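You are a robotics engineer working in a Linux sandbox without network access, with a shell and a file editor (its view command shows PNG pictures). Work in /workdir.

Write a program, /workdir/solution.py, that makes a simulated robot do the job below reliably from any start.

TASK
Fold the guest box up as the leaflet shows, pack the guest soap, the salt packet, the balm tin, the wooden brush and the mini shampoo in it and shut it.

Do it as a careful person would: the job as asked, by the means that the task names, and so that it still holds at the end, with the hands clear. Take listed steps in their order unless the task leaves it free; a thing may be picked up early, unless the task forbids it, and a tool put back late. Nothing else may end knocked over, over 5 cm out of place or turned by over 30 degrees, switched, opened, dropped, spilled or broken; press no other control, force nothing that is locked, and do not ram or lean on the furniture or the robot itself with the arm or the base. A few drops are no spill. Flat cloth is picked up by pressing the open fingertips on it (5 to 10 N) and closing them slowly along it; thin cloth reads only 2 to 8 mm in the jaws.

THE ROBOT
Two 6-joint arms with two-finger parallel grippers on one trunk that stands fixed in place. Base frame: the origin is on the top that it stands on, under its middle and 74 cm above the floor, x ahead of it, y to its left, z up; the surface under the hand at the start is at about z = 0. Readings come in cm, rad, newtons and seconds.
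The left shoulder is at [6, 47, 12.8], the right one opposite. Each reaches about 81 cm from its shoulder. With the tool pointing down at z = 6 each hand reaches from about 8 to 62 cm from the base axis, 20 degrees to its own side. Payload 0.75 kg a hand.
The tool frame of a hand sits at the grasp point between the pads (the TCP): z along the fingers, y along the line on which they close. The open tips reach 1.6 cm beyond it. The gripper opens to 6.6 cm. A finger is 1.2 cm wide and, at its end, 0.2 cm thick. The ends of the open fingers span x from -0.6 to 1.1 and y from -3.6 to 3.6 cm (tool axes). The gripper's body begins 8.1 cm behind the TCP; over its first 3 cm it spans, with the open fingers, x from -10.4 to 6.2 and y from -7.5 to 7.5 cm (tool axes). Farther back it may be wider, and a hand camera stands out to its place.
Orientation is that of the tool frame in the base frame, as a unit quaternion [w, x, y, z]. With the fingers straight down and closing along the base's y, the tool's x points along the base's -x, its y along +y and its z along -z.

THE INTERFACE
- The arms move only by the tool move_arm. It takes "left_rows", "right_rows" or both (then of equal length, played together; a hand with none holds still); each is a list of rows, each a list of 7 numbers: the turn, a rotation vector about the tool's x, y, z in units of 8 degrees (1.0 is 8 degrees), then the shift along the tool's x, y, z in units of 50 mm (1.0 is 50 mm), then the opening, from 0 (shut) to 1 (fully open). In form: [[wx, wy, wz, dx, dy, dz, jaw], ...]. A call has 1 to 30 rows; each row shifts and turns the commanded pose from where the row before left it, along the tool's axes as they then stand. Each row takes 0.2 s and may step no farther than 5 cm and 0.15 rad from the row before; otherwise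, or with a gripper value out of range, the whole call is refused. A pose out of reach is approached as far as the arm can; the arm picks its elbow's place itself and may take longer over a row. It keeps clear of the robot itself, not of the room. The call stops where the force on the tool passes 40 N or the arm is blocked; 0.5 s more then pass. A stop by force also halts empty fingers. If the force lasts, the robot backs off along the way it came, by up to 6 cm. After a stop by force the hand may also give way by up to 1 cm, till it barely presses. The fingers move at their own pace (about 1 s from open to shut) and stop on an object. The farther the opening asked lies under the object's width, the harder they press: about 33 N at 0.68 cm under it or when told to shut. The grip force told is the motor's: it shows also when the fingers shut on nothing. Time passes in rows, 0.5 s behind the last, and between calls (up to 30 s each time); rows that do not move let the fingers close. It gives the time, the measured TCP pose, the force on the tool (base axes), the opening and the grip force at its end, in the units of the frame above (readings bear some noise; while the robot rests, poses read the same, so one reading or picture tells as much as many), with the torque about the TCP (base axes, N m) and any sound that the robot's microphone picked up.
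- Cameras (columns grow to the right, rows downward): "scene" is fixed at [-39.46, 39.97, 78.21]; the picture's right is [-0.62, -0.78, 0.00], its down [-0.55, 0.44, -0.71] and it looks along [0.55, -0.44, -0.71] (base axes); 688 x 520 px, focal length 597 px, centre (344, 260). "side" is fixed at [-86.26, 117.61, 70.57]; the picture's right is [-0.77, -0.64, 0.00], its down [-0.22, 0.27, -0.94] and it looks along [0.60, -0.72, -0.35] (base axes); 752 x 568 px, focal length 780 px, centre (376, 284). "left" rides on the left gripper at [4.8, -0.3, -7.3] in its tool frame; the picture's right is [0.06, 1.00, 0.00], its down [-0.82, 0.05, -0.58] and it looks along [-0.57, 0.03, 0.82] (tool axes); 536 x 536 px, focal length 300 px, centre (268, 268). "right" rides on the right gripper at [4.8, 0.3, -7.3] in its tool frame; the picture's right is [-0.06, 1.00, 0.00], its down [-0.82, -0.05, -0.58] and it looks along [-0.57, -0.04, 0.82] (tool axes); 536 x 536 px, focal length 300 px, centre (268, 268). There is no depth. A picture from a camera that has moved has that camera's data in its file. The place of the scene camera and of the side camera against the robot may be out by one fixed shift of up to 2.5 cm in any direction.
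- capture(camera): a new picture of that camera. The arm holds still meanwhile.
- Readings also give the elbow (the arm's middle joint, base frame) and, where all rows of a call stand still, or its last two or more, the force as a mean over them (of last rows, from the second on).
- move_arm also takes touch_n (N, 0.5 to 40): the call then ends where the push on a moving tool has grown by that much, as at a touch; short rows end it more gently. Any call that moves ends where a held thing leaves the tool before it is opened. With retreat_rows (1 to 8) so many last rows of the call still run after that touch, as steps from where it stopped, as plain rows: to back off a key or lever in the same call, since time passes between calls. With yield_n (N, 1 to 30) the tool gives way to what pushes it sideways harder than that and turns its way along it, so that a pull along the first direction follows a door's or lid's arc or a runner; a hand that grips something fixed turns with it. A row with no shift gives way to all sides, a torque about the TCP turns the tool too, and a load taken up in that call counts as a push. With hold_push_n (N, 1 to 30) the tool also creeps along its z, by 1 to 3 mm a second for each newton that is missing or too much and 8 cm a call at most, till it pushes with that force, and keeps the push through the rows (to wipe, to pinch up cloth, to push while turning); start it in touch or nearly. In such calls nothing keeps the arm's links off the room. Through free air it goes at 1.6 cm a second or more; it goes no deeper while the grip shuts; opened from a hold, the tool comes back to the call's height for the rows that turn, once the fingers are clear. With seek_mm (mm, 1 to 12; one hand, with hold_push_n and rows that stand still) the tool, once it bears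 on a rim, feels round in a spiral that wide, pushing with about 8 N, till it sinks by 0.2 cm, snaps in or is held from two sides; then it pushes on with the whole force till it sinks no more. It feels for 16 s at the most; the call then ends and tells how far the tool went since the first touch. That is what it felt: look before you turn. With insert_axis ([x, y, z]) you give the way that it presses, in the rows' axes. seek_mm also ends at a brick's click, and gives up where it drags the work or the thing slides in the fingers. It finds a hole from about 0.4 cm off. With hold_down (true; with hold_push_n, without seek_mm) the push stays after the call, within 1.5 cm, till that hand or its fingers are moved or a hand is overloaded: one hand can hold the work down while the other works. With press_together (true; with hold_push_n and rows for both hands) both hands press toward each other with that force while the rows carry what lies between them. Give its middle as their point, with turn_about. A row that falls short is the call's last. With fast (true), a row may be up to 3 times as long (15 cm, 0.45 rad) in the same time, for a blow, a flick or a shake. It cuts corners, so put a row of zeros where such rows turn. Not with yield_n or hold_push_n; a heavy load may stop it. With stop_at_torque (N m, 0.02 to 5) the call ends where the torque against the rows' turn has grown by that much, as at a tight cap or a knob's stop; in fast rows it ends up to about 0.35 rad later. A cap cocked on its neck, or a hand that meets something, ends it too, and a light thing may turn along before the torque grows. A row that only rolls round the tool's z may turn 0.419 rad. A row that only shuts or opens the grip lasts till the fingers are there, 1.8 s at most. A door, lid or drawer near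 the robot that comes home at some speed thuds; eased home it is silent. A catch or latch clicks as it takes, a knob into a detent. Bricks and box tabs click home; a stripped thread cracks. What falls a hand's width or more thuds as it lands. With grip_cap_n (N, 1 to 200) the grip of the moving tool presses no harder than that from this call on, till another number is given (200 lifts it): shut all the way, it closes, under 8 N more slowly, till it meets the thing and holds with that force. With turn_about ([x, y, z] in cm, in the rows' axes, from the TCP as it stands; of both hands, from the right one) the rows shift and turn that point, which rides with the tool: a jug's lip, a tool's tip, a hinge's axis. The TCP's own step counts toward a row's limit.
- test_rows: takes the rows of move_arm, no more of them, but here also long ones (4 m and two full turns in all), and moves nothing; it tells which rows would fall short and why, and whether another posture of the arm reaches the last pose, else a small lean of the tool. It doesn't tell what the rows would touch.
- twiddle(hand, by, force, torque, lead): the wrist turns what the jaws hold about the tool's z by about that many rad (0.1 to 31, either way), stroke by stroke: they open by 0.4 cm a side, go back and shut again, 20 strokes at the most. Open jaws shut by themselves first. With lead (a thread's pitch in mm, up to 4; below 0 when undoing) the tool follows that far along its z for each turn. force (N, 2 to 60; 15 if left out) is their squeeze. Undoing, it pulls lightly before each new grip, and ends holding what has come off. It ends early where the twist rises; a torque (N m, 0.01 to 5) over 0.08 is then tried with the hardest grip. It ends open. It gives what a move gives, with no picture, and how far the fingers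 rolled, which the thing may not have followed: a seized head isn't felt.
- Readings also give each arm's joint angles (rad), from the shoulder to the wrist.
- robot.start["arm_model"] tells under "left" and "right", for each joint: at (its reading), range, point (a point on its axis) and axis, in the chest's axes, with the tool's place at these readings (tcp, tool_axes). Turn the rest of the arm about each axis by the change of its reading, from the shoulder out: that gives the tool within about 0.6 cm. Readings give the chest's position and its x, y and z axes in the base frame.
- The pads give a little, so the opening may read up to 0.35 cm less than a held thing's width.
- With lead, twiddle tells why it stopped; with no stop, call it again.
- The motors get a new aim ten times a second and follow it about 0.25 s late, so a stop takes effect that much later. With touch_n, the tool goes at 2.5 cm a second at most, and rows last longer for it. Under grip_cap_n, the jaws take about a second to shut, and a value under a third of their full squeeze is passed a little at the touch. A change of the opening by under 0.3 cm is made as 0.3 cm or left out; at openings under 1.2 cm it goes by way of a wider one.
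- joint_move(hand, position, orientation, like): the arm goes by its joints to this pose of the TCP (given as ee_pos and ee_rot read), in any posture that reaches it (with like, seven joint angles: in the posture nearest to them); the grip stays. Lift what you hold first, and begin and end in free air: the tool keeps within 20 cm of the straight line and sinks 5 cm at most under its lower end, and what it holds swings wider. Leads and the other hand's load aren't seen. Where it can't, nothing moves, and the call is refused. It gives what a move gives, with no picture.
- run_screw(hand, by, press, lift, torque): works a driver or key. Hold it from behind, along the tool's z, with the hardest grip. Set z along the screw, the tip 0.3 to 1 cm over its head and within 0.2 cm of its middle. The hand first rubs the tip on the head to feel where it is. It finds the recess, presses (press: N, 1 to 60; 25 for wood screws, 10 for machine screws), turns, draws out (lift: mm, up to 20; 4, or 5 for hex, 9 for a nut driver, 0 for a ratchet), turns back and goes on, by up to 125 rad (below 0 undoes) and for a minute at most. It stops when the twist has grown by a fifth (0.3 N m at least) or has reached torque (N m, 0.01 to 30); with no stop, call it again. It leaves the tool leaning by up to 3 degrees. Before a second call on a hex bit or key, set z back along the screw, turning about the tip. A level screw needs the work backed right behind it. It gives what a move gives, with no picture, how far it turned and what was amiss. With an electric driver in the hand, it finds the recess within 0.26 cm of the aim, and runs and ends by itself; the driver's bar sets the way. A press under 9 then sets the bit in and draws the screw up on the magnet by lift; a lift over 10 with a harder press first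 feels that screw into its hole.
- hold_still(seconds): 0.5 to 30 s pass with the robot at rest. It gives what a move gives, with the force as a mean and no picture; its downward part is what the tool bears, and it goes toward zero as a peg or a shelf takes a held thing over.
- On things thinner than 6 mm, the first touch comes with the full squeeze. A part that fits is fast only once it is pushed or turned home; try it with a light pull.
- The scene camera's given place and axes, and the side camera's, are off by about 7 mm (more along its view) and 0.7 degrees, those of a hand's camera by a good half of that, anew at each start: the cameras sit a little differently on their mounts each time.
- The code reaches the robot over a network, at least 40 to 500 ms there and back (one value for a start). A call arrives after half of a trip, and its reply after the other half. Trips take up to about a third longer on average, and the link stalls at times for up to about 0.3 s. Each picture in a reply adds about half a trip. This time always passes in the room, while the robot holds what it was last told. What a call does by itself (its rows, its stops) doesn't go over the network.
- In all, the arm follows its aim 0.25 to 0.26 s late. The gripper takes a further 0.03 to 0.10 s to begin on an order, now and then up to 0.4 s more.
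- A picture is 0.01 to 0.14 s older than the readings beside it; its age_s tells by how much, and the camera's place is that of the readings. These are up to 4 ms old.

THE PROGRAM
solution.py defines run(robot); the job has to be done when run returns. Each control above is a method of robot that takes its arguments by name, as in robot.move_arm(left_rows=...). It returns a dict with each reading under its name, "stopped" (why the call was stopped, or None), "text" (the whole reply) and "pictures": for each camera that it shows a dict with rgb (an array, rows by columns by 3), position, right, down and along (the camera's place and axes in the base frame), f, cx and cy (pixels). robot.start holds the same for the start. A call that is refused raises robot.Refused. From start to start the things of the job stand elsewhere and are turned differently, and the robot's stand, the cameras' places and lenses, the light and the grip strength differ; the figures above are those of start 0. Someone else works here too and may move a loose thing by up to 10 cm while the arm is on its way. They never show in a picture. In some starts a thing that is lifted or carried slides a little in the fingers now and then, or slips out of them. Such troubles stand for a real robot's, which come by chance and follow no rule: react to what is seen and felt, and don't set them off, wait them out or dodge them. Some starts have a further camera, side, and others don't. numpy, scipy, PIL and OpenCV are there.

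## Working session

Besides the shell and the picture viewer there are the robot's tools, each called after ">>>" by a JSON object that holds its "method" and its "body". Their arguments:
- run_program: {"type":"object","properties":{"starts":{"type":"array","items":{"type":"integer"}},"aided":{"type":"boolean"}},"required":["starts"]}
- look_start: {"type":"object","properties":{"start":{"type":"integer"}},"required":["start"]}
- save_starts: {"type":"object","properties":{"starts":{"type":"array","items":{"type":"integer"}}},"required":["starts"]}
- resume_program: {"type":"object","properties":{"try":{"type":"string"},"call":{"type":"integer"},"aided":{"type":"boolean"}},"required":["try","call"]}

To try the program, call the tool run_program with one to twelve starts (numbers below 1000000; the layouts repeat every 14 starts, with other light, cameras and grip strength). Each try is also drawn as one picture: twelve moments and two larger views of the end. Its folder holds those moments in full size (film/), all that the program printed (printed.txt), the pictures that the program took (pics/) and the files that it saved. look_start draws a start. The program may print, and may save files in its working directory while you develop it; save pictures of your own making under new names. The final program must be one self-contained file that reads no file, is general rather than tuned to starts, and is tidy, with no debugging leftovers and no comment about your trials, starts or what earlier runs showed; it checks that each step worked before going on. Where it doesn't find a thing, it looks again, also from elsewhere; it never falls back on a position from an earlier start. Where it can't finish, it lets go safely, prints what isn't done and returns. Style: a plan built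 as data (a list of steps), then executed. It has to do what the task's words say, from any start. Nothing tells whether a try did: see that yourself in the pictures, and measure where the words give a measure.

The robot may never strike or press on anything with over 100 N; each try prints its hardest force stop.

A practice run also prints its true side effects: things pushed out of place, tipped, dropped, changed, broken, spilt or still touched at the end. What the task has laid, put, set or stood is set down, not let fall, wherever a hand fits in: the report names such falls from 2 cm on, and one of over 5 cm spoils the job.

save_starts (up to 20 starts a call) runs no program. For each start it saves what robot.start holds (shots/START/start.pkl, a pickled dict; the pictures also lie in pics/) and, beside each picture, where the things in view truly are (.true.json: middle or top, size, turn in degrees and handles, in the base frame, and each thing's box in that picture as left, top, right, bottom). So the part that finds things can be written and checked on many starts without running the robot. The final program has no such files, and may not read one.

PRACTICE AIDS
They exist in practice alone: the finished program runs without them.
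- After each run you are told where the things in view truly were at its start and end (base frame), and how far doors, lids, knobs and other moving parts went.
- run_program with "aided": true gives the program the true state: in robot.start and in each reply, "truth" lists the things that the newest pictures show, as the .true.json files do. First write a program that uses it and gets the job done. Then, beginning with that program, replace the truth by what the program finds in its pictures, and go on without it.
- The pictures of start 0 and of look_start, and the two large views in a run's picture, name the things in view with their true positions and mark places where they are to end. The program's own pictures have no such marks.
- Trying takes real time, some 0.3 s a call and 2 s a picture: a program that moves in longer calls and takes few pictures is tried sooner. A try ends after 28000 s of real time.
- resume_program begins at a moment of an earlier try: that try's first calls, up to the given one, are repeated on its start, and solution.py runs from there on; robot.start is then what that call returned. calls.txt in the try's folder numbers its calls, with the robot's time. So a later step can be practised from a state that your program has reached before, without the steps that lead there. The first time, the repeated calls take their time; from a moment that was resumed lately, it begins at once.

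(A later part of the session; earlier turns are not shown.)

```bash
cd /workdir && ls && wc -l src/*.py dev/*.py && cat src/a_kin.py src/b_motion.py
```

```text
__pycache__
dev
pics
runs
shots
solution.py
src
start0
tmp
  156 src/a_kin.py
  134 src/b_motion.py
  160 src/c_vision.py
   77 src/d_fold.py
   92 dev/dbg.py
   45 dev/errmodel.py
   37 dev/errmodel2.py
   26 dev/fitdead.py
   26 dev/geo.py
   27 dev/layouts.py
   38 dev/lib0.py
  115 dev/lib1.py
   16 dev/mont.py
   15 dev/rect.py
   18 dev/refine_outline.py
   79 dev/vis0.py
 1061 total
import cv2
import numpy as np
from scipy.ndimage import map_coordinates
from scipy.optimize import least_squares
from scipy.spatial.transform import Rotation

# Lengths are in cm. Angles are in degrees, except joint angles and rotation vectors.

HANDS = ("left", "right")


# ---------------------------------------------------------------- geometry

def vec(*values):
    return np.array(values, float)


def unit(v):
    v = np.asarray(v, float)
    return v / np.linalg.norm(v)


def sin(angle):
    return np.sin(np.radians(angle))


def cos(angle):
    return np.cos(np.radians(angle))


def wrap(angle, period=360.0):
    return (angle + period / 2) % period - period / 2


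def heading(v):
    return np.degrees(np.arctan2(v[1], v[0]))


def from_rotvec(v):
    return cv2.Rodrigues(np.asarray(v, float))[0]


def to_rotvec(matrix):
    return Rotation.from_matrix(matrix).as_rotvec()


def turn(axis, angle):
    return from_rotvec(unit(axis) * np.radians(angle))


X, Y, Z = np.eye(3)


class Pose:
    """A rigid transform: a place p and a matrix of axes R."""

    def __init__(self, p=(0, 0, 0), R=np.eye(3)):
        self.p, self.R = np.array(p, float), R

    def __matmul__(self, other):
        if isinstance(other, Pose):
            return Pose(self.p + self.R @ other.p, self.R @ other.R)
        return np.asarray(other, float) @ self.R.T + self.p

    def inverse(self):
        return Pose(-self.R.T @ self.p, self.R.T)

    def shifted(self, shift):
        return Pose(self.p + shift, self.R)

    def toward(self, other, share):
        spin = from_rotvec(to_rotvec(self.R.T @ other.R) * share)
        return Pose(self.p + (other.p - self.p) * share, self.R @ spin)


def on_table(x, y, yaw):
    return Pose((x, y, 0), turn(Z, yaw))


def hinged(point, axis, angle):
    R = turn(axis, angle)
    return Pose(point - R @ point, R)


def axes(along, camera_side):
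    """Tool axes with the fingers pointing along one direction and the camera on a given side."""
    z = unit(along)
    y = unit(np.cross(z, camera_side))
    return np.column_stack([np.cross(y, z), y, z])


# ---------------------------------------------------------------- arm kinematics

SHOULDER = {"left": vec(6, 47, 12.82), "right": vec(6, -47, 12.82)}
UPPER_ARM, FOREARM = vec(5.955, 0, 30), 30.0
TIP = vec(0.35, 0, 1.6)                 # the middle between the fingertips, from the TCP
WRIST = vec(0, 0, -20) - TIP            # the wrist's centre, from that middle
FLANGE = np.column_stack([-Z, Y, X])
JOINT_LOW = vec(-3.0, -1.8, 0.25, -3.0, -1.8, -3.0)
JOINT_HIGH = vec(3.0, 1.2, 3.08, 3.0, 2.17, 3.0)


def arm_chain(hand, q):
    """The elbow's place and the fingertip pose at these joint angles."""
    waist = from_rotvec(Z * q[0])
    elbow = SHOULDER[hand] + waist @ from_rotvec(Y * q[1]) @ UPPER_ARM
    fore = waist @ from_rotvec(Y * (q[1] + q[2] - np.pi / 2))
    R = fore @ from_rotvec(X * q[3]) @ from_rotvec(Y * q[4]) @ from_rotvec(X * q[5]) @ FLANGE
    return elbow, Pose(elbow + fore[:, 0] * FOREARM - R @ WRIST, R)


def forward(hand, q):
    return arm_chain(hand, q)[1]


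def inverse(hand, pose):
    """Joint angles for a fingertip pose; out of reach, those of the stretched arm."""
    w = pose @ WRIST - SHOULDER[hand]
    upper = np.linalg.norm(UPPER_ARM)
    reach = np.clip(np.linalg.norm(w), 2, upper + FOREARM - 1e-6)
    lift = np.arccos((upper ** 2 + reach ** 2 - FOREARM ** 2) / (2 * upper * reach))
    bend = np.arccos((reach ** 2 - upper ** 2 - FOREARM ** 2) / (2 * upper * FOREARM))
    rise = np.arctan2(w[2], np.hypot(w[0], w[1])) + lift
    waist = np.arctan2(w[1], w[0])
    shoulder = np.arctan2(UPPER_ARM[2], UPPER_ARM[0]) - rise
    M = (from_rotvec(Z * waist) @ from_rotvec(Y * (bend - rise))).T @ pose.R @ FLANGE.T
    return vec(waist, shoulder, np.pi / 2 - shoulder - rise + bend, np.arctan2(M[1, 0], -M[2, 0]),
               np.arccos(np.clip(M[0, 0], -1, 1)), np.arctan2(M[0, 1], M[0, 2]))


MOUNT = {"left": Pose((4.8, -0.3, -7.3) - TIP, from_rotvec((-0.490, -0.462, 1.459))),
         "right": Pose((4.8, 0.3, -7.3) - TIP, from_rotvec((-0.469, -0.498, 1.574)))}
ERROR_SPREAD = np.r_[np.radians([0.8, 0.6, 0.8, 3, 3, 3]), [0.7, 0.7, 0.5], np.radians([0.3] * 3),
                     [0.7] * 3, np.radians([0.25] * 3)]


class Calibration:
    """How an arm differs from its readings: joint offsets, its base's place, its camera's mount."""

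    def __init__(self, hand, values=np.zeros(18)):
        self.hand, self.values = hand, values
        self.offsets = values[:6]
        tilt = from_rotvec(values[9:12])
        self.base = Pose(SHOULDER[hand] - tilt @ SHOULDER[hand] + values[6:9], tilt)
        self.mount = Pose(MOUNT[hand].p + values[12:15], from_rotvec(values[15:]) @ MOUNT[hand].R)

    def pose(self, q):
        return self.base @ forward(self.hand, q + self.offsets)

    def joints(self, pose):
        return inverse(self.hand, self.base.inverse() @ pose) - self.offsets

    def camera(self, q):
        return self.pose(q) @ self.mount


# ---------------------------------------------------------------- motion

class Failure(Exception):
    """A step did not work."""


FULL_GAP = 6.59


def slack(hand, q):
    """How far each joint sags under the arm's weight, and how far its friction holds it back."""
    lever = np.linalg.norm((forward(hand, q) @ (0.8 * WRIST) - SHOULDER[hand])[:2])
    return (np.radians([0, 0.027 * lever, 0.33, 0, 0, 0]),
            np.radians([0.11, 0.025 * lever, 0.48, 0.17, 0.32, 0.1]))


class Arm:
    def __init__(self, hand, reply):
        self.hand = hand
        self.model = Calibration(hand)
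        self.read(reply)
        self.jaw = self.gap if self.gap > 0.6 else 0.0
        self.resume()

    def read(self, reply):
        w, x, y, z = reply[self.hand + "_ee_rot"]
        tcp = Pose(reply[self.hand + "_ee_pos"], Rotation.from_quat([x, y, z, w]).as_matrix())
        self.q = inverse(self.hand, tcp @ Pose(TIP))
        self.gap = reply[self.hand + "_finger_gap"]
        self.force = vec(*reply[self.hand + "_contact_force"])

    def resume(self):
        """Take the measured posture as the commanded one, as the robot does after a stop."""
        self.sent, self.wanted, self.trend = self.q, self.q, np.zeros(6)

    @property
    def pose(self):
        return self.model.pose(self.q)

    @property
    def goal(self):
        return self.model.pose(self.wanted)

    def reaches(self, pose, margin=0.0):
        q = self.model.joints(pose)
        return bool(np.all(q > JOINT_LOW + margin) and np.all(q < JOINT_HIGH - margin))

    def row(self, q, jaw, pressing):
        """The row that leads to q; each joint is sent on by what its sag and friction take away."""
        sag, friction = slack(self.hand, q)
        if not pressing:
            self.trend = np.clip(self.trend + (q - self.wanted) / np.radians(0.1), -1, 1)
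        before = forward(self.hand, self.sent) @ Pose(-TIP)
        self.wanted, self.sent, self.jaw = q, q - sag + friction * self.trend, jaw
        step = before.inverse() @ forward(self.hand, self.sent) @ Pose(-TIP)
        return [float(v) for v in (*np.degrees(to_rotvec(step.R)) / 8, *step.p / 5, min(1, jaw / FULL_GAP))]


def rows_between(a, b, pace):
    travel = max(np.linalg.norm(a.p - b.p), np.linalg.norm(a @ -TIP - b @ -TIP))
    spin = np.linalg.norm(to_rotvec(a.R.T @ b.R))
    return max(1, int(np.ceil(max(travel / pace, spin / 0.115))))


class Arms:
    """Both arms, moved by true fingertip poses."""

    def __init__(self, robot):
        self.robot = robot
        self.arm = {hand: Arm(hand, robot.start) for hand in HANDS}
        self.reply = robot.start

    def __getitem__(self, hand):
        return self.arm[hand]

    def note(self, reply):
        self.reply = reply
        for arm in self.arm.values():
            arm.read(reply)

    def anchor(self, hand):
        """Rows are relative; this fixes the commanded pose that they start from."""
        tcp = forward(hand, self.arm[hand].sent) @ Pose(-TIP)
        x, y, z, w = Rotation.from_matrix(tcp.R).as_quat().tolist()
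        self.note(self.robot.joint_move(hand=hand, position=tcp.p.tolist(), orientation=[w, x, y, z]))

    def track(self, hand, way, pace):
        """Rows as (joints, jaw). A way lists poses, and numbers that set the jaw and take one row."""
        arm = self.arm[hand]
        pose, q, jaw, rows = arm.goal, arm.wanted, arm.jaw, []
        for point in way:
            if isinstance(point, tuple):
                point, jaw = point
            if not isinstance(point, Pose):
                jaw = jaw if point is None else point
                rows.append((q, jaw))
                continue
            count = rows_between(pose, point, pace)
            for k in range(1, count + 1):
                between = pose.toward(point, k / count)
                if not arm.reaches(between):
                    raise Failure(f"the {hand} hand cannot reach {between.p.round(1)} {arm.model.joints(between).round(2)}")
                q = arm.model.joints(between)
                rows.append((q, jaw))
            pose = point
        return rows

    def move(self, ways, pace=3.0, pressing=(), **options):
        """Play the hands' ways together. Returns whether they ran to their ends."""
        tracks = {hand: self.track(hand, way, pace) for hand, way in ways.items()}
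        length = max(map(len, tracks.values()))
        for first in range(0, length, 30):
            rows = {hand + "_rows": [self.arm[hand].row(*track[min(k, len(track) - 1)], hand in pressing)
                                     for k in range(first, min(first + 30, length))]
                    for hand, track in tracks.items()}
            self.note(self.robot.move_arm(**rows, **options))
            if self.reply["stopped"] or "out of reach" in self.reply["text"]:
                for hand in ways:
                    self.arm[hand].resume()
                return False
        return True

    def swing(self, hand, pose):
        """A way to the pose that is straight in the joints, and so within reach all along."""
        arm = self.arm[hand]
        start, end = arm.wanted, arm.model.joints(pose)
        fine = [arm.model.pose(start + (end - start) * s) for s in np.linspace(0, 1, 121)]
        way = [fine[0]]
        for here, ahead in zip(fine[1:], fine[2:]):
            if rows_between(way[-1], ahead, 3.0) > 1:
                way.append(here)
        return way[1:] + [pose]
```

```bash
cd /workdir && cat src/c_vision.py src/d_fold.py dev/dbg.py dev/mk.sh
```

```text
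# ---------------------------------------------------------------- pictures

CARD = 0.3
OUTLINE = np.array([
    (0, -20.25), (3.6, -20.25), (3.7, -20.56), (6.9, -20.56), (7.0, -20.25), (9.08, -20.25), (9.37, -15.13),
    (9.37, -14.46), (9.9, -14.83), (13.73, -14.83), (14.76, -12.8), (14.76, -8.83), (14.95, -8.83),
    (14.95, 8.83), (14.76, 8.83), (14.76, 12.8), (13.73, 14.83), (9.9, 14.83), (9.2, 14.99), (10.42, 15.36),
    (11.81, 16.71), (12.86, 18.32), (13.68, 19.97), (13.68, 29.22), (9.24, 31.03), (9.24, 31.77),
    (8.68, 31.8), (7.53, 36.2), (0, 36.2)])


def outline_samples(spacing=0.5):
    """Points on the flat blank's rim and their outward normals."""
    points, normals = [], []
    for a, b in zip(OUTLINE, OUTLINE[1:]):
        length = np.linalg.norm(b - a)
        count = int(length / spacing) if length > 0.9 else 0
        for k in range(count):
            points.append([*(a + (b - a) * (k + 0.5) / count), CARD])
            normals.append([(b - a)[1] / length, (a - b)[0] / length, 0])
    mirror = vec(-1, 1, 1)
    return np.r_[points, points * mirror], np.r_[normals, normals * mirror]


RIM, RIM_NORMALS = outline_samples()


def sample(image, pixels):
    return map_coordinates(image, [pixels[..., 1] - 0.5, pixels[..., 0] - 0.5], order=1, mode="nearest")


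class View:
    """A picture, with its camera's pose as far as that is known."""

    def __init__(self, name, picture, arm=None):
        self.name, self.rgb = name, np.asarray(picture["rgb"])
        self.f, self.centre = picture["f"], vec(picture["cx"], picture["cy"])
        given = np.column_stack([picture["right"], picture["down"], picture["along"]])
        self.camera = Pose(picture["position"], Rotation.from_matrix(given).as_matrix())
        if arm is not None:
            self.q, self.gap = arm.q, arm.gap
            self.camera = arm.model.camera(arm.q)
        smooth = cv2.GaussianBlur(self.rgb, (0, 0), 0.7).astype(np.float32)
        red, blue = smooth[..., 0], smooth[..., 2]
        self.blueness = (blue - red) / (blue + red + 25)
        card = ((self.blueness > 0.22) & (blue > 55)).astype(np.uint8)
        self.card = cv2.morphologyEx(card, cv2.MORPH_CLOSE, np.ones((5, 5), np.uint8))
        self.ground = ((self.blueness < 0.08) & (smooth.max(2) > 95) & (self.card == 0)).astype(np.uint8)
        self.outside = (cv2.distanceTransform(self.ground, cv2.DIST_L2, 5)
                        - cv2.distanceTransform(self.card, cv2.DIST_L2, 5))

    def pixels(self, points, camera=None):
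        local = (camera or self.camera).inverse() @ points
        return local[..., :2] / np.maximum(local[..., 2:], 0.5) * self.f + self.centre

    def shows(self, pixels, margin=3):
        size = vec(*self.rgb.shape[1::-1])
        return np.all((pixels > margin) & (pixels < size - margin), axis=-1)

    def card_edges(self, pixels, normals, span):
        """Near each pixel, along its normal, the place where the card ends, and whether there is one."""
        steps = np.arange(-span, span + 0.1, 0.5)
        profile = sample(self.blueness, pixels[:, None] + normals[:, None] * steps[:, None])
        drop = profile[:, :-2] - profile[:, 2:]
        peak = drop.max(1)
        near = abs(np.arange(drop.shape[1]) - drop.argmax(1)[:, None]) < 4
        weight = np.clip(drop - peak[:, None] / 2, 0, None) * near
        edges = pixels + normals * (weight @ steps[1:-1] / (weight.sum(1) + 1e-9) + 0.8)[:, None]
        found = (self.shows(pixels, span) & (peak > 0.08) & (sample(self.blueness, edges - 3.5 * normals) > 0.22)
                 & (sample(self.ground.astype(np.float32), edges + 4 * normals) > 0.5))
        return edges, found


def rim_seen_from(camera):
    """The rim's points at the height at which this camera (in the blank's frame) sees the card end."""
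    points = RIM.copy()
    points[((camera.p - RIM) * RIM_NORMALS).sum(1) > 0, 2] = 0.18
    return points


def match_blank(view, camera):
    """Fit the camera's pose in the flat blank's frame. Gives it with the rim points and their edges."""
    def moved(x):
        return Pose(camera.p + x[:3], from_rotvec(x[3:] / 30) @ camera.R)

    x = np.zeros(6)
    for _ in range(3):
        points = RIM[view.shows(view.pixels(RIM, moved(x)), 8)]
        if len(points) < 30:
            return None
        x = least_squares(lambda x: np.r_[sample(view.outside, view.pixels(points, moved(x))), 1.5 * x],
                          x, loss="soft_l1", f_scale=3, max_nfev=30).x
    for span in (8, 4, 3):
        points = rim_seen_from(moved(x))
        pixels = view.pixels(points, moved(x))
        along = view.pixels(points + 0.05 * np.cross(RIM_NORMALS, Z), moved(x)) - pixels
        normals = np.c_[along[:, 1], -along[:, 0]] / (np.linalg.norm(along, axis=1)[:, None] + 1e-9)
        edges, found = view.card_edges(pixels, normals, span)
        if found.sum() < 50:
            return None
        points, edges, normals = points[found], edges[found], normals[found]
        fit = least_squares(lambda x: np.r_[((view.pixels(points, moved(x)) - edges) * normals).sum(1), 0.25 * x],
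                            x, loss="soft_l1", f_scale=0.7)
        x = fit.x
    good = abs(fit.fun[:-6]) < 1.0
    return moved(x), points[good], edges[good], normals[good]


FINGER_CORNERS = np.array([(0.5, -3.34, 0), (0.5, 3.34, 0)])


def fingertip_pixels(views):
    """Where the open fingers' near corners lie in a hand camera's pictures."""
    bright = np.max([view.rgb.max(2) for view in views], axis=0).astype(np.float32)
    bright = cv2.resize(cv2.GaussianBlur(bright, (0, 0), 0.6), None, fx=3, fy=3, interpolation=cv2.INTER_CUBIC)
    rows, columns = np.nonzero(cv2.morphologyEx((bright < 100).astype(np.uint8), cv2.MORPH_OPEN, np.ones((3, 3))))
    dark = (np.c_[columns, rows] + 0.5) / 3
    corners = []
    for side, expected in zip((1, -1), views[0].pixels(FINGER_CORNERS, MOUNT[views[0].name])):
        near = dark[np.linalg.norm(dark - expected, axis=1) < 85]
        if len(near) == 0:
            return None
        corners.append(near[np.argmax(near @ vec(0.55 * side, -0.83))] + vec(0.4 * side, -0.6))
    return np.array(corners)


def fit_calibration(sightings, placements, models):
    """Fit the arms' errors and the blank's placements to sightings (view, placement's index, match)."""
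    hands = [hand for hand in HANDS if any(view.name == hand for view, _, _ in sightings)]
    tips = {hand: fingertip_pixels([view for view, _, _ in sightings if view.name == hand]) for hand in hands}
    count = 3 * len(placements)

    def unpack(x):
        errors = x[count:].reshape(-1, 18) * ERROR_SPREAD
        return x[:count].reshape(-1, 3), {hand: Calibration(hand, e) for hand, e in zip(hands, errors)}

    def misfit(x):
        places, fitted = unpack(x)
        parts = [x[count:]]
        for view, index, (_, points, edges, normals) in sightings:
            camera = on_table(*places[index]).inverse() @ fitted[view.name].camera(view.q)
            parts.append(((view.pixels(points, camera) - edges) * normals).sum(1) / 2)
        for hand in hands:
            if tips[hand] is not None:
                view = next(view for view, _, _ in sightings if view.name == hand)
                parts.append((view.pixels(FINGER_CORNERS, fitted[hand].mount) - tips[hand]).ravel())
        return np.concatenate(parts)

    start = np.concatenate([np.ravel(placements)] + [models[hand].values / ERROR_SPREAD for hand in hands])
    fit = least_squares(misfit, start, loss="soft_l1", f_scale=2, max_nfev=25)
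    return (*unpack(fit.x), 2 * np.std(fit.fun))


def looking(hand, place, target, top):
    """The fingertip pose at which the hand's camera looks from a place at a target, with a given top side."""
    along = unit(np.asarray(target, float) - place)
    right = unit(np.cross(along, top))
    return Pose(place, np.column_stack([right, np.cross(along, right), along])) @ MOUNT[hand].inverse()


# ---------------------------------------------------------------- folding

def crease(box, x, y, outward):
    """A frame on a crease of the flat blank: x points out over the panel, z up."""
    return box @ Pose((x, y, CARD / 2), turn(Z, outward))


def leaning(tilt, side):
    """Tool axes in a crease's frame: closing across the crease, leaning outward by tilt."""
    return axes((-sin(tilt), 0, -cos(tilt)), Y * side)


def on_panel(radius, angle, off=0.0):
    """A point in a crease's frame, on a panel folded to this angle; off is toward its outer face."""
    return vec(radius * cos(angle) + off * sin(angle), 0, radius * sin(angle) - off * cos(angle))


def by_inner(point, tilt, side, gap):
    return Pose(point + vec(cos(tilt), 0, -sin(tilt)) * gap / 2, leaning(tilt, side))


def by_outer(point, tilt, side, gap):
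    return by_inner(point, tilt, side, -gap)


def press(arms, hand, force):
    """Lower the hand till it bears on what is under it with this force."""
    arm = arms[hand]
    stiffness = min(55, 35000 / np.sum((arm.goal.p - SHOULDER[hand])[:2] ** 2))
    for _ in range(6):
        missing = force - arm.force[2]
        if abs(missing) < 0.2 * force:
            return
        arms.move({hand: [arm.goal.shifted(-Z * missing / stiffness)]}, pace=0.4, pressing=[hand])
    raise Failure("the hand finds nothing to press on")


def prise(arms, frame, width, side, hand="right"):
    """Start a flat panel's fold: one fingertip pins the crease, the other lifts the panel by its edge."""
    arm = arms[hand]
    above = frame @ by_inner(vec((width - FULL_GAP) / 2, 0, 0.3), 2, side, FULL_GAP)
    arms.move({hand: [FULL_GAP] + arms.swing(hand, above.shifted(Z * 7)) + [above.shifted(Z), above]})
    press(arms, hand, 18)
    arms.move({hand: [0.0]}, grip_cap_n=19)
    if abs(arm.gap - width) > 0.9:
        raise Failure("the fingers missed the panel's edge")
    gap, held = arm.gap, frame.inverse() @ arm.goal
    pin = held.p - X * gap / 2 + Z * 0.1
    way = [frame @ by_inner(pin - Z * 0.2 * sin(tilt), tilt, side, gap) for tilt in range(-3, -56, -4)]
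    arms.move({hand: way}, pressing=[hand])
    lifted = arm.gap > width - 1
    clear = frame @ by_inner(pin, -27, side, gap)
    arms.move({hand: way[:5:-1] + [(clear.shifted(Z * 0.7), FULL_GAP), clear.shifted(Z * 1.4), clear.shifted(Z * 3)]},
              grip_cap_n=200)
    return lifted


def fold_over(arms, frame, width, side, hand="right"):
    """Take a started panel, turn it over its crease and press it flat, so that it springs back upright."""
    radius = width - 1.9
    def pinch(angle, tilt):
        return frame @ Pose(on_panel(radius, angle), leaning(tilt, side))
    def tip(angle, tilt, gap):
        return frame @ by_outer(on_panel(radius, angle, CARD / 2), tilt, side, gap), gap
    fork = frame @ Pose(on_panel(radius + 0.3, 28, 0.45), leaning(25, side))
    arms.move({hand: [(fork.shifted(Z * 2.2), 3.6), None, None, fork]}, pace=1.0)
    arms.move({hand: [1.6, None, (pinch(40, 25), 0.0), pinch(53, 25), pinch(65, 25), None]})
    arms.move({hand: [pinch(angle, 90 - angle) for angle in range(70, 141, 5)]})
    arms.move({hand: [tip(143, -46, 0.7), tip(146, -41, 1.3), tip(148, -35, 1.7), tip(150, -29, 2.1),
                      tip(151, -23, 2.5), tip(152, -17, 2.9), tip(153, -11, 3.3), tip(155, -5, 3.7), tip(158, 1, 3.7)]})
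    arms.move({hand: [tip(163, 7, 3.7), tip(168, 10, 3.7), tip(173, 10, 3.7), tip(178, 10, 3.7)]})
    press(arms, hand, 20)
    arms.move({hand: [tip(angle, 10, 3.7) for angle in range(170, 119, -10)]})
    away = frame @ Pose(vec(-1.2, 0, 4), leaning(0, side))
    arms.move({hand: [(away, FULL_GAP), None, away.shifted(Z * 4)]}, pace=1.0)


import pickle, builtins, os, traceback, time
from PIL import Image
np.set_printoptions(precision=2,suppress=True,linewidth=220)
_log=open('log.txt','w')
def log(*a): builtins.print(*a,file=_log,flush=True)
LOC={'back wall':(0,9.15),'front wall':(0,-9.15),'right side':(9.64,0),'left side':(-9.64,0)}
class Spy:
    """Wraps the robot: counts calls, keeps the truth, saves pictures."""
    def __init__(s,robot):
        s.r=robot; s.start=robot.start; s.Refused=robot.Refused; s.n=0; s.T={}; s.note(robot.start); s.rec=[]
    def note(s,r):
        s.seen=[t['name'] for t in r.get('truth') or []]
        for t in r.get('truth') or []: s.T[t['name']]=t
    def pose(s):
        t=s.T['guest box']; a=[(0,0)]; b=[t['centre'][:2]]
        for n in s.seen:
            if n[10:] in LOC: a.append(LOC[n[10:]]); b.append(s.T[n]['pivot'][:2])
        if len(a)<3: return vec(*b[0],t['yaw'])
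        if 'guest box' not in s.seen: a,b=a[1:],b[1:]
        a=np.array(a)@[1,1j]; b=np.array(b)@[1,1j]; th=np.angle(((b-b.mean())*np.conj(a-a.mean())).sum()); c=b.mean()-a.mean()*np.exp(1j*th)
        return vec(c.real,c.imag,np.degrees(th))
    def state(s):
        if not s.T: return ''
        t=s.T['guest box']
        return (f"| {t['centre'][0]} {t['centre'][1]} {t['yaw']:.0f} "+(f"tilt {t['tilt']} " if t['tilt'] else '') if 'guest box' in s.seen else '')+' '.join(''.join(w[0] for w in n.split()[2:]).upper()+f"={s.T[n]['now']:.0f}" for n in sorted(s.seen) if 'now' in s.T[n] and abs(s.T[n]["now"])>0.7)
    def __getattr__(s,name):
        def call(**kw):
            r=getattr(s.r,name)(**kw); s.n+=1; s.note(r)
            if name=='capture':
                c=kw['camera']; Image.fromarray(r['pictures'][c]['rgb']).save(f'c{s.n:03d}_{c}.png'); log(f'#{s.n} cap',c,s.state())
            else:
                extra=[l for l in r['text'].split('\n') if not l.startswith(('time','left_','right_','chest','left joints','right joints','stops so far'))]
                if extra: log('   !!',[e[:170] for e in extra])
            return r
        return call
_move=Arms.move
def _logged(s,ways,*a,**k):
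    ok=_move(s,ways,*a,**k)
    F=getattr(s,'dbgframe',Pose()).inverse()
    for i,h in enumerate(ways):
        A=s[h]
        f=lambda v,n:' '.join(f'{x:.{n}f}' for x in v)
        log(f"#{s.robot.n} {s.reply['time']:.0f}s {h[0]} at",f(F@A.pose.p,1),'err',f(F.R@(A.pose.p-A.goal.p),1),'F',f(F.R@A.force,0),*(['M',f(F.R@vec(*s.reply[h+'_moment']),2)] if getattr(s,'dbgM',0) else []),'gap',A.gap,round(s.reply[h+'_grasp_force']),s.robot.state() if i==0 else '')
        s.robot.rec.append((h,A.q,A.wanted,A.sent,A.force))
    if not ok and getattr(s,'strict',True) and 'touch_n' not in k: raise Failure('stopped')
    return ok
Arms.move=_logged
PARK=vec(0.9,-0.55,1.55,0,1.9,0)
def park(arms,*hands):
    arms.move({h:arms.swing(h,arms[h].model.pose(PARK*[1 if h=='right' else -1,1,1,1,1,1])) for h in hands})
def cap(arms,*names):
    for n in names: v=View(n,arms.robot.capture(camera=n)['pictures'][n],arms.arm.get(n))
    return v
VIEWS={'right':[((14,-22,24),(0,0),100),((18,-14,23),(0,4),-20),((12,-5,25),(0,12),-150),((20,-25,24),(2,-2),-90),((16,0,24),(2,14),150)],
       'left':[((14,16,25),(0,22),-100),((20,8,24),(0,18),20),((13,0,25),(0,10),150),((17,-8,23),(0,2),80),((15,-6,24),(0,6),-140)]}
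def calibrate(arms):
    place=arms.robot.pose(); S=[]
    park(arms,*HANDS)
    for h in ('right','left'):
        for cam,tg,roll in VIEWS[h]:
            cam=vec(*cam); top=turn(Z,roll)@unit((SHOULDER[h]-cam)*[1,1,0])
            pose=looking(h,cam,on_table(*place)@vec(*tg,0),top)
            if not arms[h].reaches(pose): log('skip',h,cam,arms[h].model.joints(pose)); continue
            arms.move({h:arms.swing(h,pose)+[None]})
            v=cap(arms,h); m=match_blank(v,on_table(*place).inverse()@v.camera)
            if m: S.append((v,0,m)); log(len(m[1]))
        park(arms,h)
    t=time.time(); places,models,rms=fit_calibration(S,[place],{h:arms[h].model for h in HANDS})
    log('cal',time.time()-t,rms,places,place)
    G=on_table(*place)@on_table(*places[0]).inverse()
    for h in HANDS:
        b=G@models[h].base; v=models[h].values.copy(); v[9:12]=to_rotvec(b.R); v[6:9]=b@SHOULDER[h]-SHOULDER[h]
        arms[h].model=Calibration(h,v); log(h,v.round(4).tolist())
def run(robot):
    arms=Arms(Spy(robot))
    try: experiment(arms,arms.robot)
    except Failure as e: log('FAIL',e)
    except Exception: log(traceback.format_exc())
    pickle.dump(arms.robot.rec,open('rec.pkl','wb'))
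CAL={0:([0.0163,0.0072,-0.0109,-0.0265,0.0502,0.0252,0.864,0.3892,-0.0905,-0.0028,-0.0034,-0.0107,-0.2892,-0.1414,0.6692,0.0012,0.0042,0.0009],[-0.0192,-0.0052,0.0067,0.0898,-0.0068,0.0429,-0.2493,-0.2735,-0.0438,0.0035,0.0002,-0.015,-0.2419,0.1323,-0.1284,-0.0044,-0.0047,0.0008]),
 7:([-0.0258,0.0102,-0.0157,0.0982,0.0388,0.0124,0.1788,-0.5487,-0.2161,0.0031,-0.0016,-0.0034,0.5872,0.2759,-0.8003,0.0011,0.0023,-0.0013],[0.0101,-0.002,0.0116,-0.0347,0.0234,-0.0309,0.6287,0.1089,0.0235,0.0006,-0.0025,0.0007,-0.9168,-0.1632,0.4547,-0.007,-0.0015,0.0])}
def usecal(arms,k):
    for h,v in zip(HANDS,CAL[k]): arms[h].model=Calibration(h,np.array(v))
def jmove(arms,h,pose):
    A=arms[h]; q=A.model.joints(pose); t=forward(h,q)@Pose(-TIP); x,y,z,w=Rotation.from_matrix(t.R).as_quat()
    arms.reply=arms.robot.joint_move(hand=h,position=[float(v) for v in t.p],orientation=[float(v) for v in (w,x,y,z)])
    for a in arms.arm.values(): a.read(arms.reply)
    A.sent=A.wanted=q; A.lead=np.zeros(6)
    log(f"#{arms.robot.n} t={arms.reply['time']} jmove",h,np.degrees(A.q-q).round(2))
def by_finger(p,R,side,gap=FULL_GAP):
    """pose with the finger lying toward `side` at p"""
    return Pose(p-R[:,1]*np.sign(R[:,1]@side)*gap/2,R)
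#!/bin/bash
cd /workdir; cat src/*.py dev/dbg.py - > solution.py; python3 -m py_compile solution.py
```

View /workdir/start0/pics/000_scene.png

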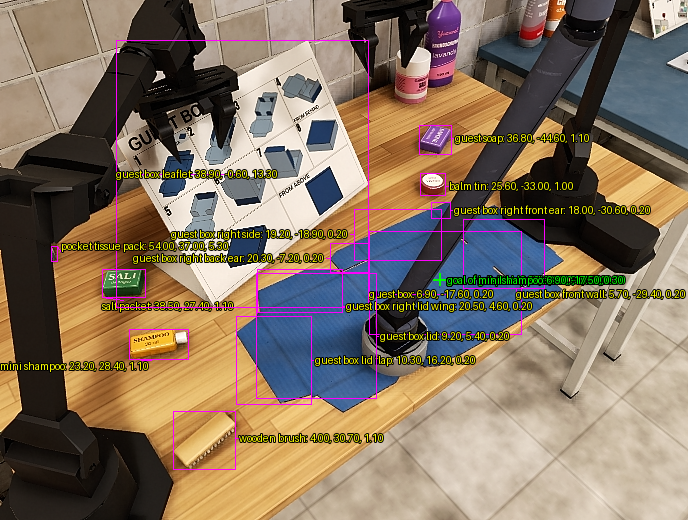

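```bash
cd /workdir && ls runs runs/023_start0 runs/023_start0/film; cut -c1-220 runs/023_start0/log.txt; tail -40 solution.py; ls tmp | head -80
```

```text
runs:
002_start0
003_start0
004_start11
004_start6
004_start7
005_start11
005_start7
005_start8
006_start8
007_start0
007_start7
008_start0
009_start0
010_start0
011_start0
012_start0
013_start0
014_start0
015_start0
016_start0
017_start0
018_start0
019_start0
020_start0
021_start0
022_start0
023_start0

runs/023_start0:
calls.txt
film
film.png
log.txt
printed.txt
rec.pkl
solution.py

runs/023_start0/film:
00_74s.png
01_81s.png
02_81s.png
03_87s.png
04_94s.png
05_94s.png
06_100s.png
07_100s.png
08_106s.png
09_112s.png
10_112s.png
11_114s.png
#3 87s r at 2.7 -0.0 0.3 err 0.0 -0.0 0.1 F 1 1 1 M -0.08 -0.01 0.00 gap 6.59 0 | 6.9 -17.6 -6 
#4 88s r at 2.6 -0.0 -0.0 err -0.0 -0.0 0.2 F 0 -1 10 M -0.12 0.31 0.04 gap 6.59 0 | 6.9 -17.6 -6 
#5 88s r at 2.6 -0.0 -0.0 err -0.0 -0.0 0.3 F -1 -3 18 M -0.22 0.64 0.11 gap 6.59 0 | 6.9 -17.6 -6 
#6 94s r at 2.7 0.1 -0.0 err 0.1 0.1 0.3 F 1 -3 18 M -0.12 0.51 -0.04 gap 4.92 18 | 7.0 -17.6 -6 RS=1
#7 98s r at 1.5 0.2 2.3 err -0.1 0.2 0.3 F -4 -2 17 M -0.01 0.45 -0.07 gap 4.9 17 | 7.0 -17.6 -6 RS=57
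#8 100s r at 2.4 -0.1 4.0 err 0.1 -0.1 0.1 F -0 -1 -2 M 0.07 0.03 0.04 gap 6.59 0 | 7.1 -17.6 -5 RS=24
#9 104s r at 3.5 -0.1 1.3 err 0.0 -0.1 -0.1 F 0 1 2 M -0.06 0.03 0.03 gap 3.59 0 | 7.1 -17.6 -5 RS=24
#10 106s r at 1.6 -0.0 3.4 err 0.1 -0.0 0.3 F 4 3 6 M 0.07 0.20 0.03 gap 0.21 32 | 6.9 -17.5 -5 RS=62
#11 110s r at -2.7 0.4 2.6 err -0.1 0.4 0.4 F -1 -3 9 M 0.13 0.22 0.17 gap 0.19 33 | 7.5 -17.2 -6 RBE=-2 RFE=-2 RS=138
#12 112s r at -4.4 0.2 2.2 err 0.5 0.2 0.7 F 5 -6 18 M -0.07 -0.48 -0.01 gap 3.78 2 | 7.4 -17.1 -6 RBE=-9 RFE=-9 RS=142
   !! ['stopped in row 4 (right hand): the force on the tool passed its limit at 53 N (the readings are from after the stop); the commanded pose is now the measured one']
#13 114s r at -4.5 0.3 2.3 err 0.0 0.0 0.0 F 1 -2 9 M -0.03 -0.23 -0.03 gap 3.69 0 | 7.3 -17.1 -6 RBE=-18 RFE=-18 RS=144
FAIL stopped
            cam=vec(*cam); top=turn(Z,roll)@unit((SHOULDER[h]-cam)*[1,1,0])
            pose=looking(h,cam,on_table(*place)@vec(*tg,0),top)
            if not arms[h].reaches(pose): log('skip',h,cam,arms[h].model.joints(pose)); continue
            arms.move({h:arms.swing(h,pose)+[None]})
            v=cap(arms,h); m=match_blank(v,on_table(*place).inverse()@v.camera)
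            if m: S.append((v,0,m)); log(len(m[1]))
        park(arms,h)
    t=time.time(); places,models,rms=fit_calibration(S,[place],{h:arms[h].model for h in HANDS})
    log('cal',time.time()-t,rms,places,place)
    G=on_table(*place)@on_table(*places[0]).inverse()
    for h in HANDS:
        b=G@models[h].base; v=models[h].values.copy(); v[9:12]=to_rotvec(b.R); v[6:9]=b@SHOULDER[h]-SHOULDER[h]
        arms[h].model=Calibration(h,v); log(h,v.round(4).tolist())
def run(robot):
    arms=Arms(Spy(robot))
    try: experiment(arms,arms.robot)
    except Failure as e: log('FAIL',e)
    except Exception: log(traceback.format_exc())
    pickle.dump(arms.robot.rec,open('rec.pkl','wb'))
CAL={0:([0.0163,0.0072,-0.0109,-0.0265,0.0502,0.0252,0.864,0.3892,-0.0905,-0.0028,-0.0034,-0.0107,-0.2892,-0.1414,0.6692,0.0012,0.0042,0.0009],[-0.0192,-0.0052,0.0067,0.0898,-0.0068,0.0429,-0.2493,-0.2735,-0.0438,0.0035,0.0002,-0.015,-0.2419,0.1323,-0.1284,-0.0044,-0.0047,0.0008]),
 7:([-0.0258,0.0102,-0.0157,0.0982,0.0388,0.0124,0.1788,-0.5487,-0.2161,0.0031,-0.0016,-0.0034,0.5872,0.2759,-0.8003,0.0011,0.0023,-0.0013],[0.0101,-0.002,0.0116,-0.0347,0.0234,-0.0309,0.6287,0.1089,0.0235,0.0006,-0.0025,0.0007,-0.9168,-0.1632,0.4547,-0.007,-0.0015,0.0])}
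def usecal(arms,k):
    for h,v in zip(HANDS,CAL[k]): arms[h].model=Calibration(h,np.array(v))
def jmove(arms,h,pose):
    A=arms[h]; q=A.model.joints(pose); t=forward(h,q)@Pose(-TIP); x,y,z,w=Rotation.from_matrix(t.R).as_quat()
    arms.reply=arms.robot.joint_move(hand=h,position=[float(v) for v in t.p],orientation=[float(v) for v in (w,x,y,z)])
    for a in arms.arm.values(): a.read(arms.reply)
    A.sent=A.wanted=q; A.lead=np.zeros(6)
    log(f"#{arms.robot.n} t={arms.reply['time']} jmove",h,np.degrees(A.q-q).round(2))
def by_finger(p,R,side,gap=FULL_GAP):
    """pose with the finger lying toward `side` at p"""
    return Pose(p-R[:,1]*np.sign(R[:,1]@side)*gap/2,R)
def experiment(arms,spy):
    usecal(arms,0); arms.dbgM=1
    for h in HANDS: arms.anchor(h)
    for s,side in ((1,-1),(-1,1)):
        for op in (prise,fold_over):
            F=crease(on_table(*spy.pose()),9.64*s,-5,0 if s>0 else 180); arms.dbgframe=F
            op(arms,F,5.31,side)
    cap(arms,'scene')
a.png
b.png
cal.pkl
e.py
m0.png
m1.png
m2.png
o.py
```

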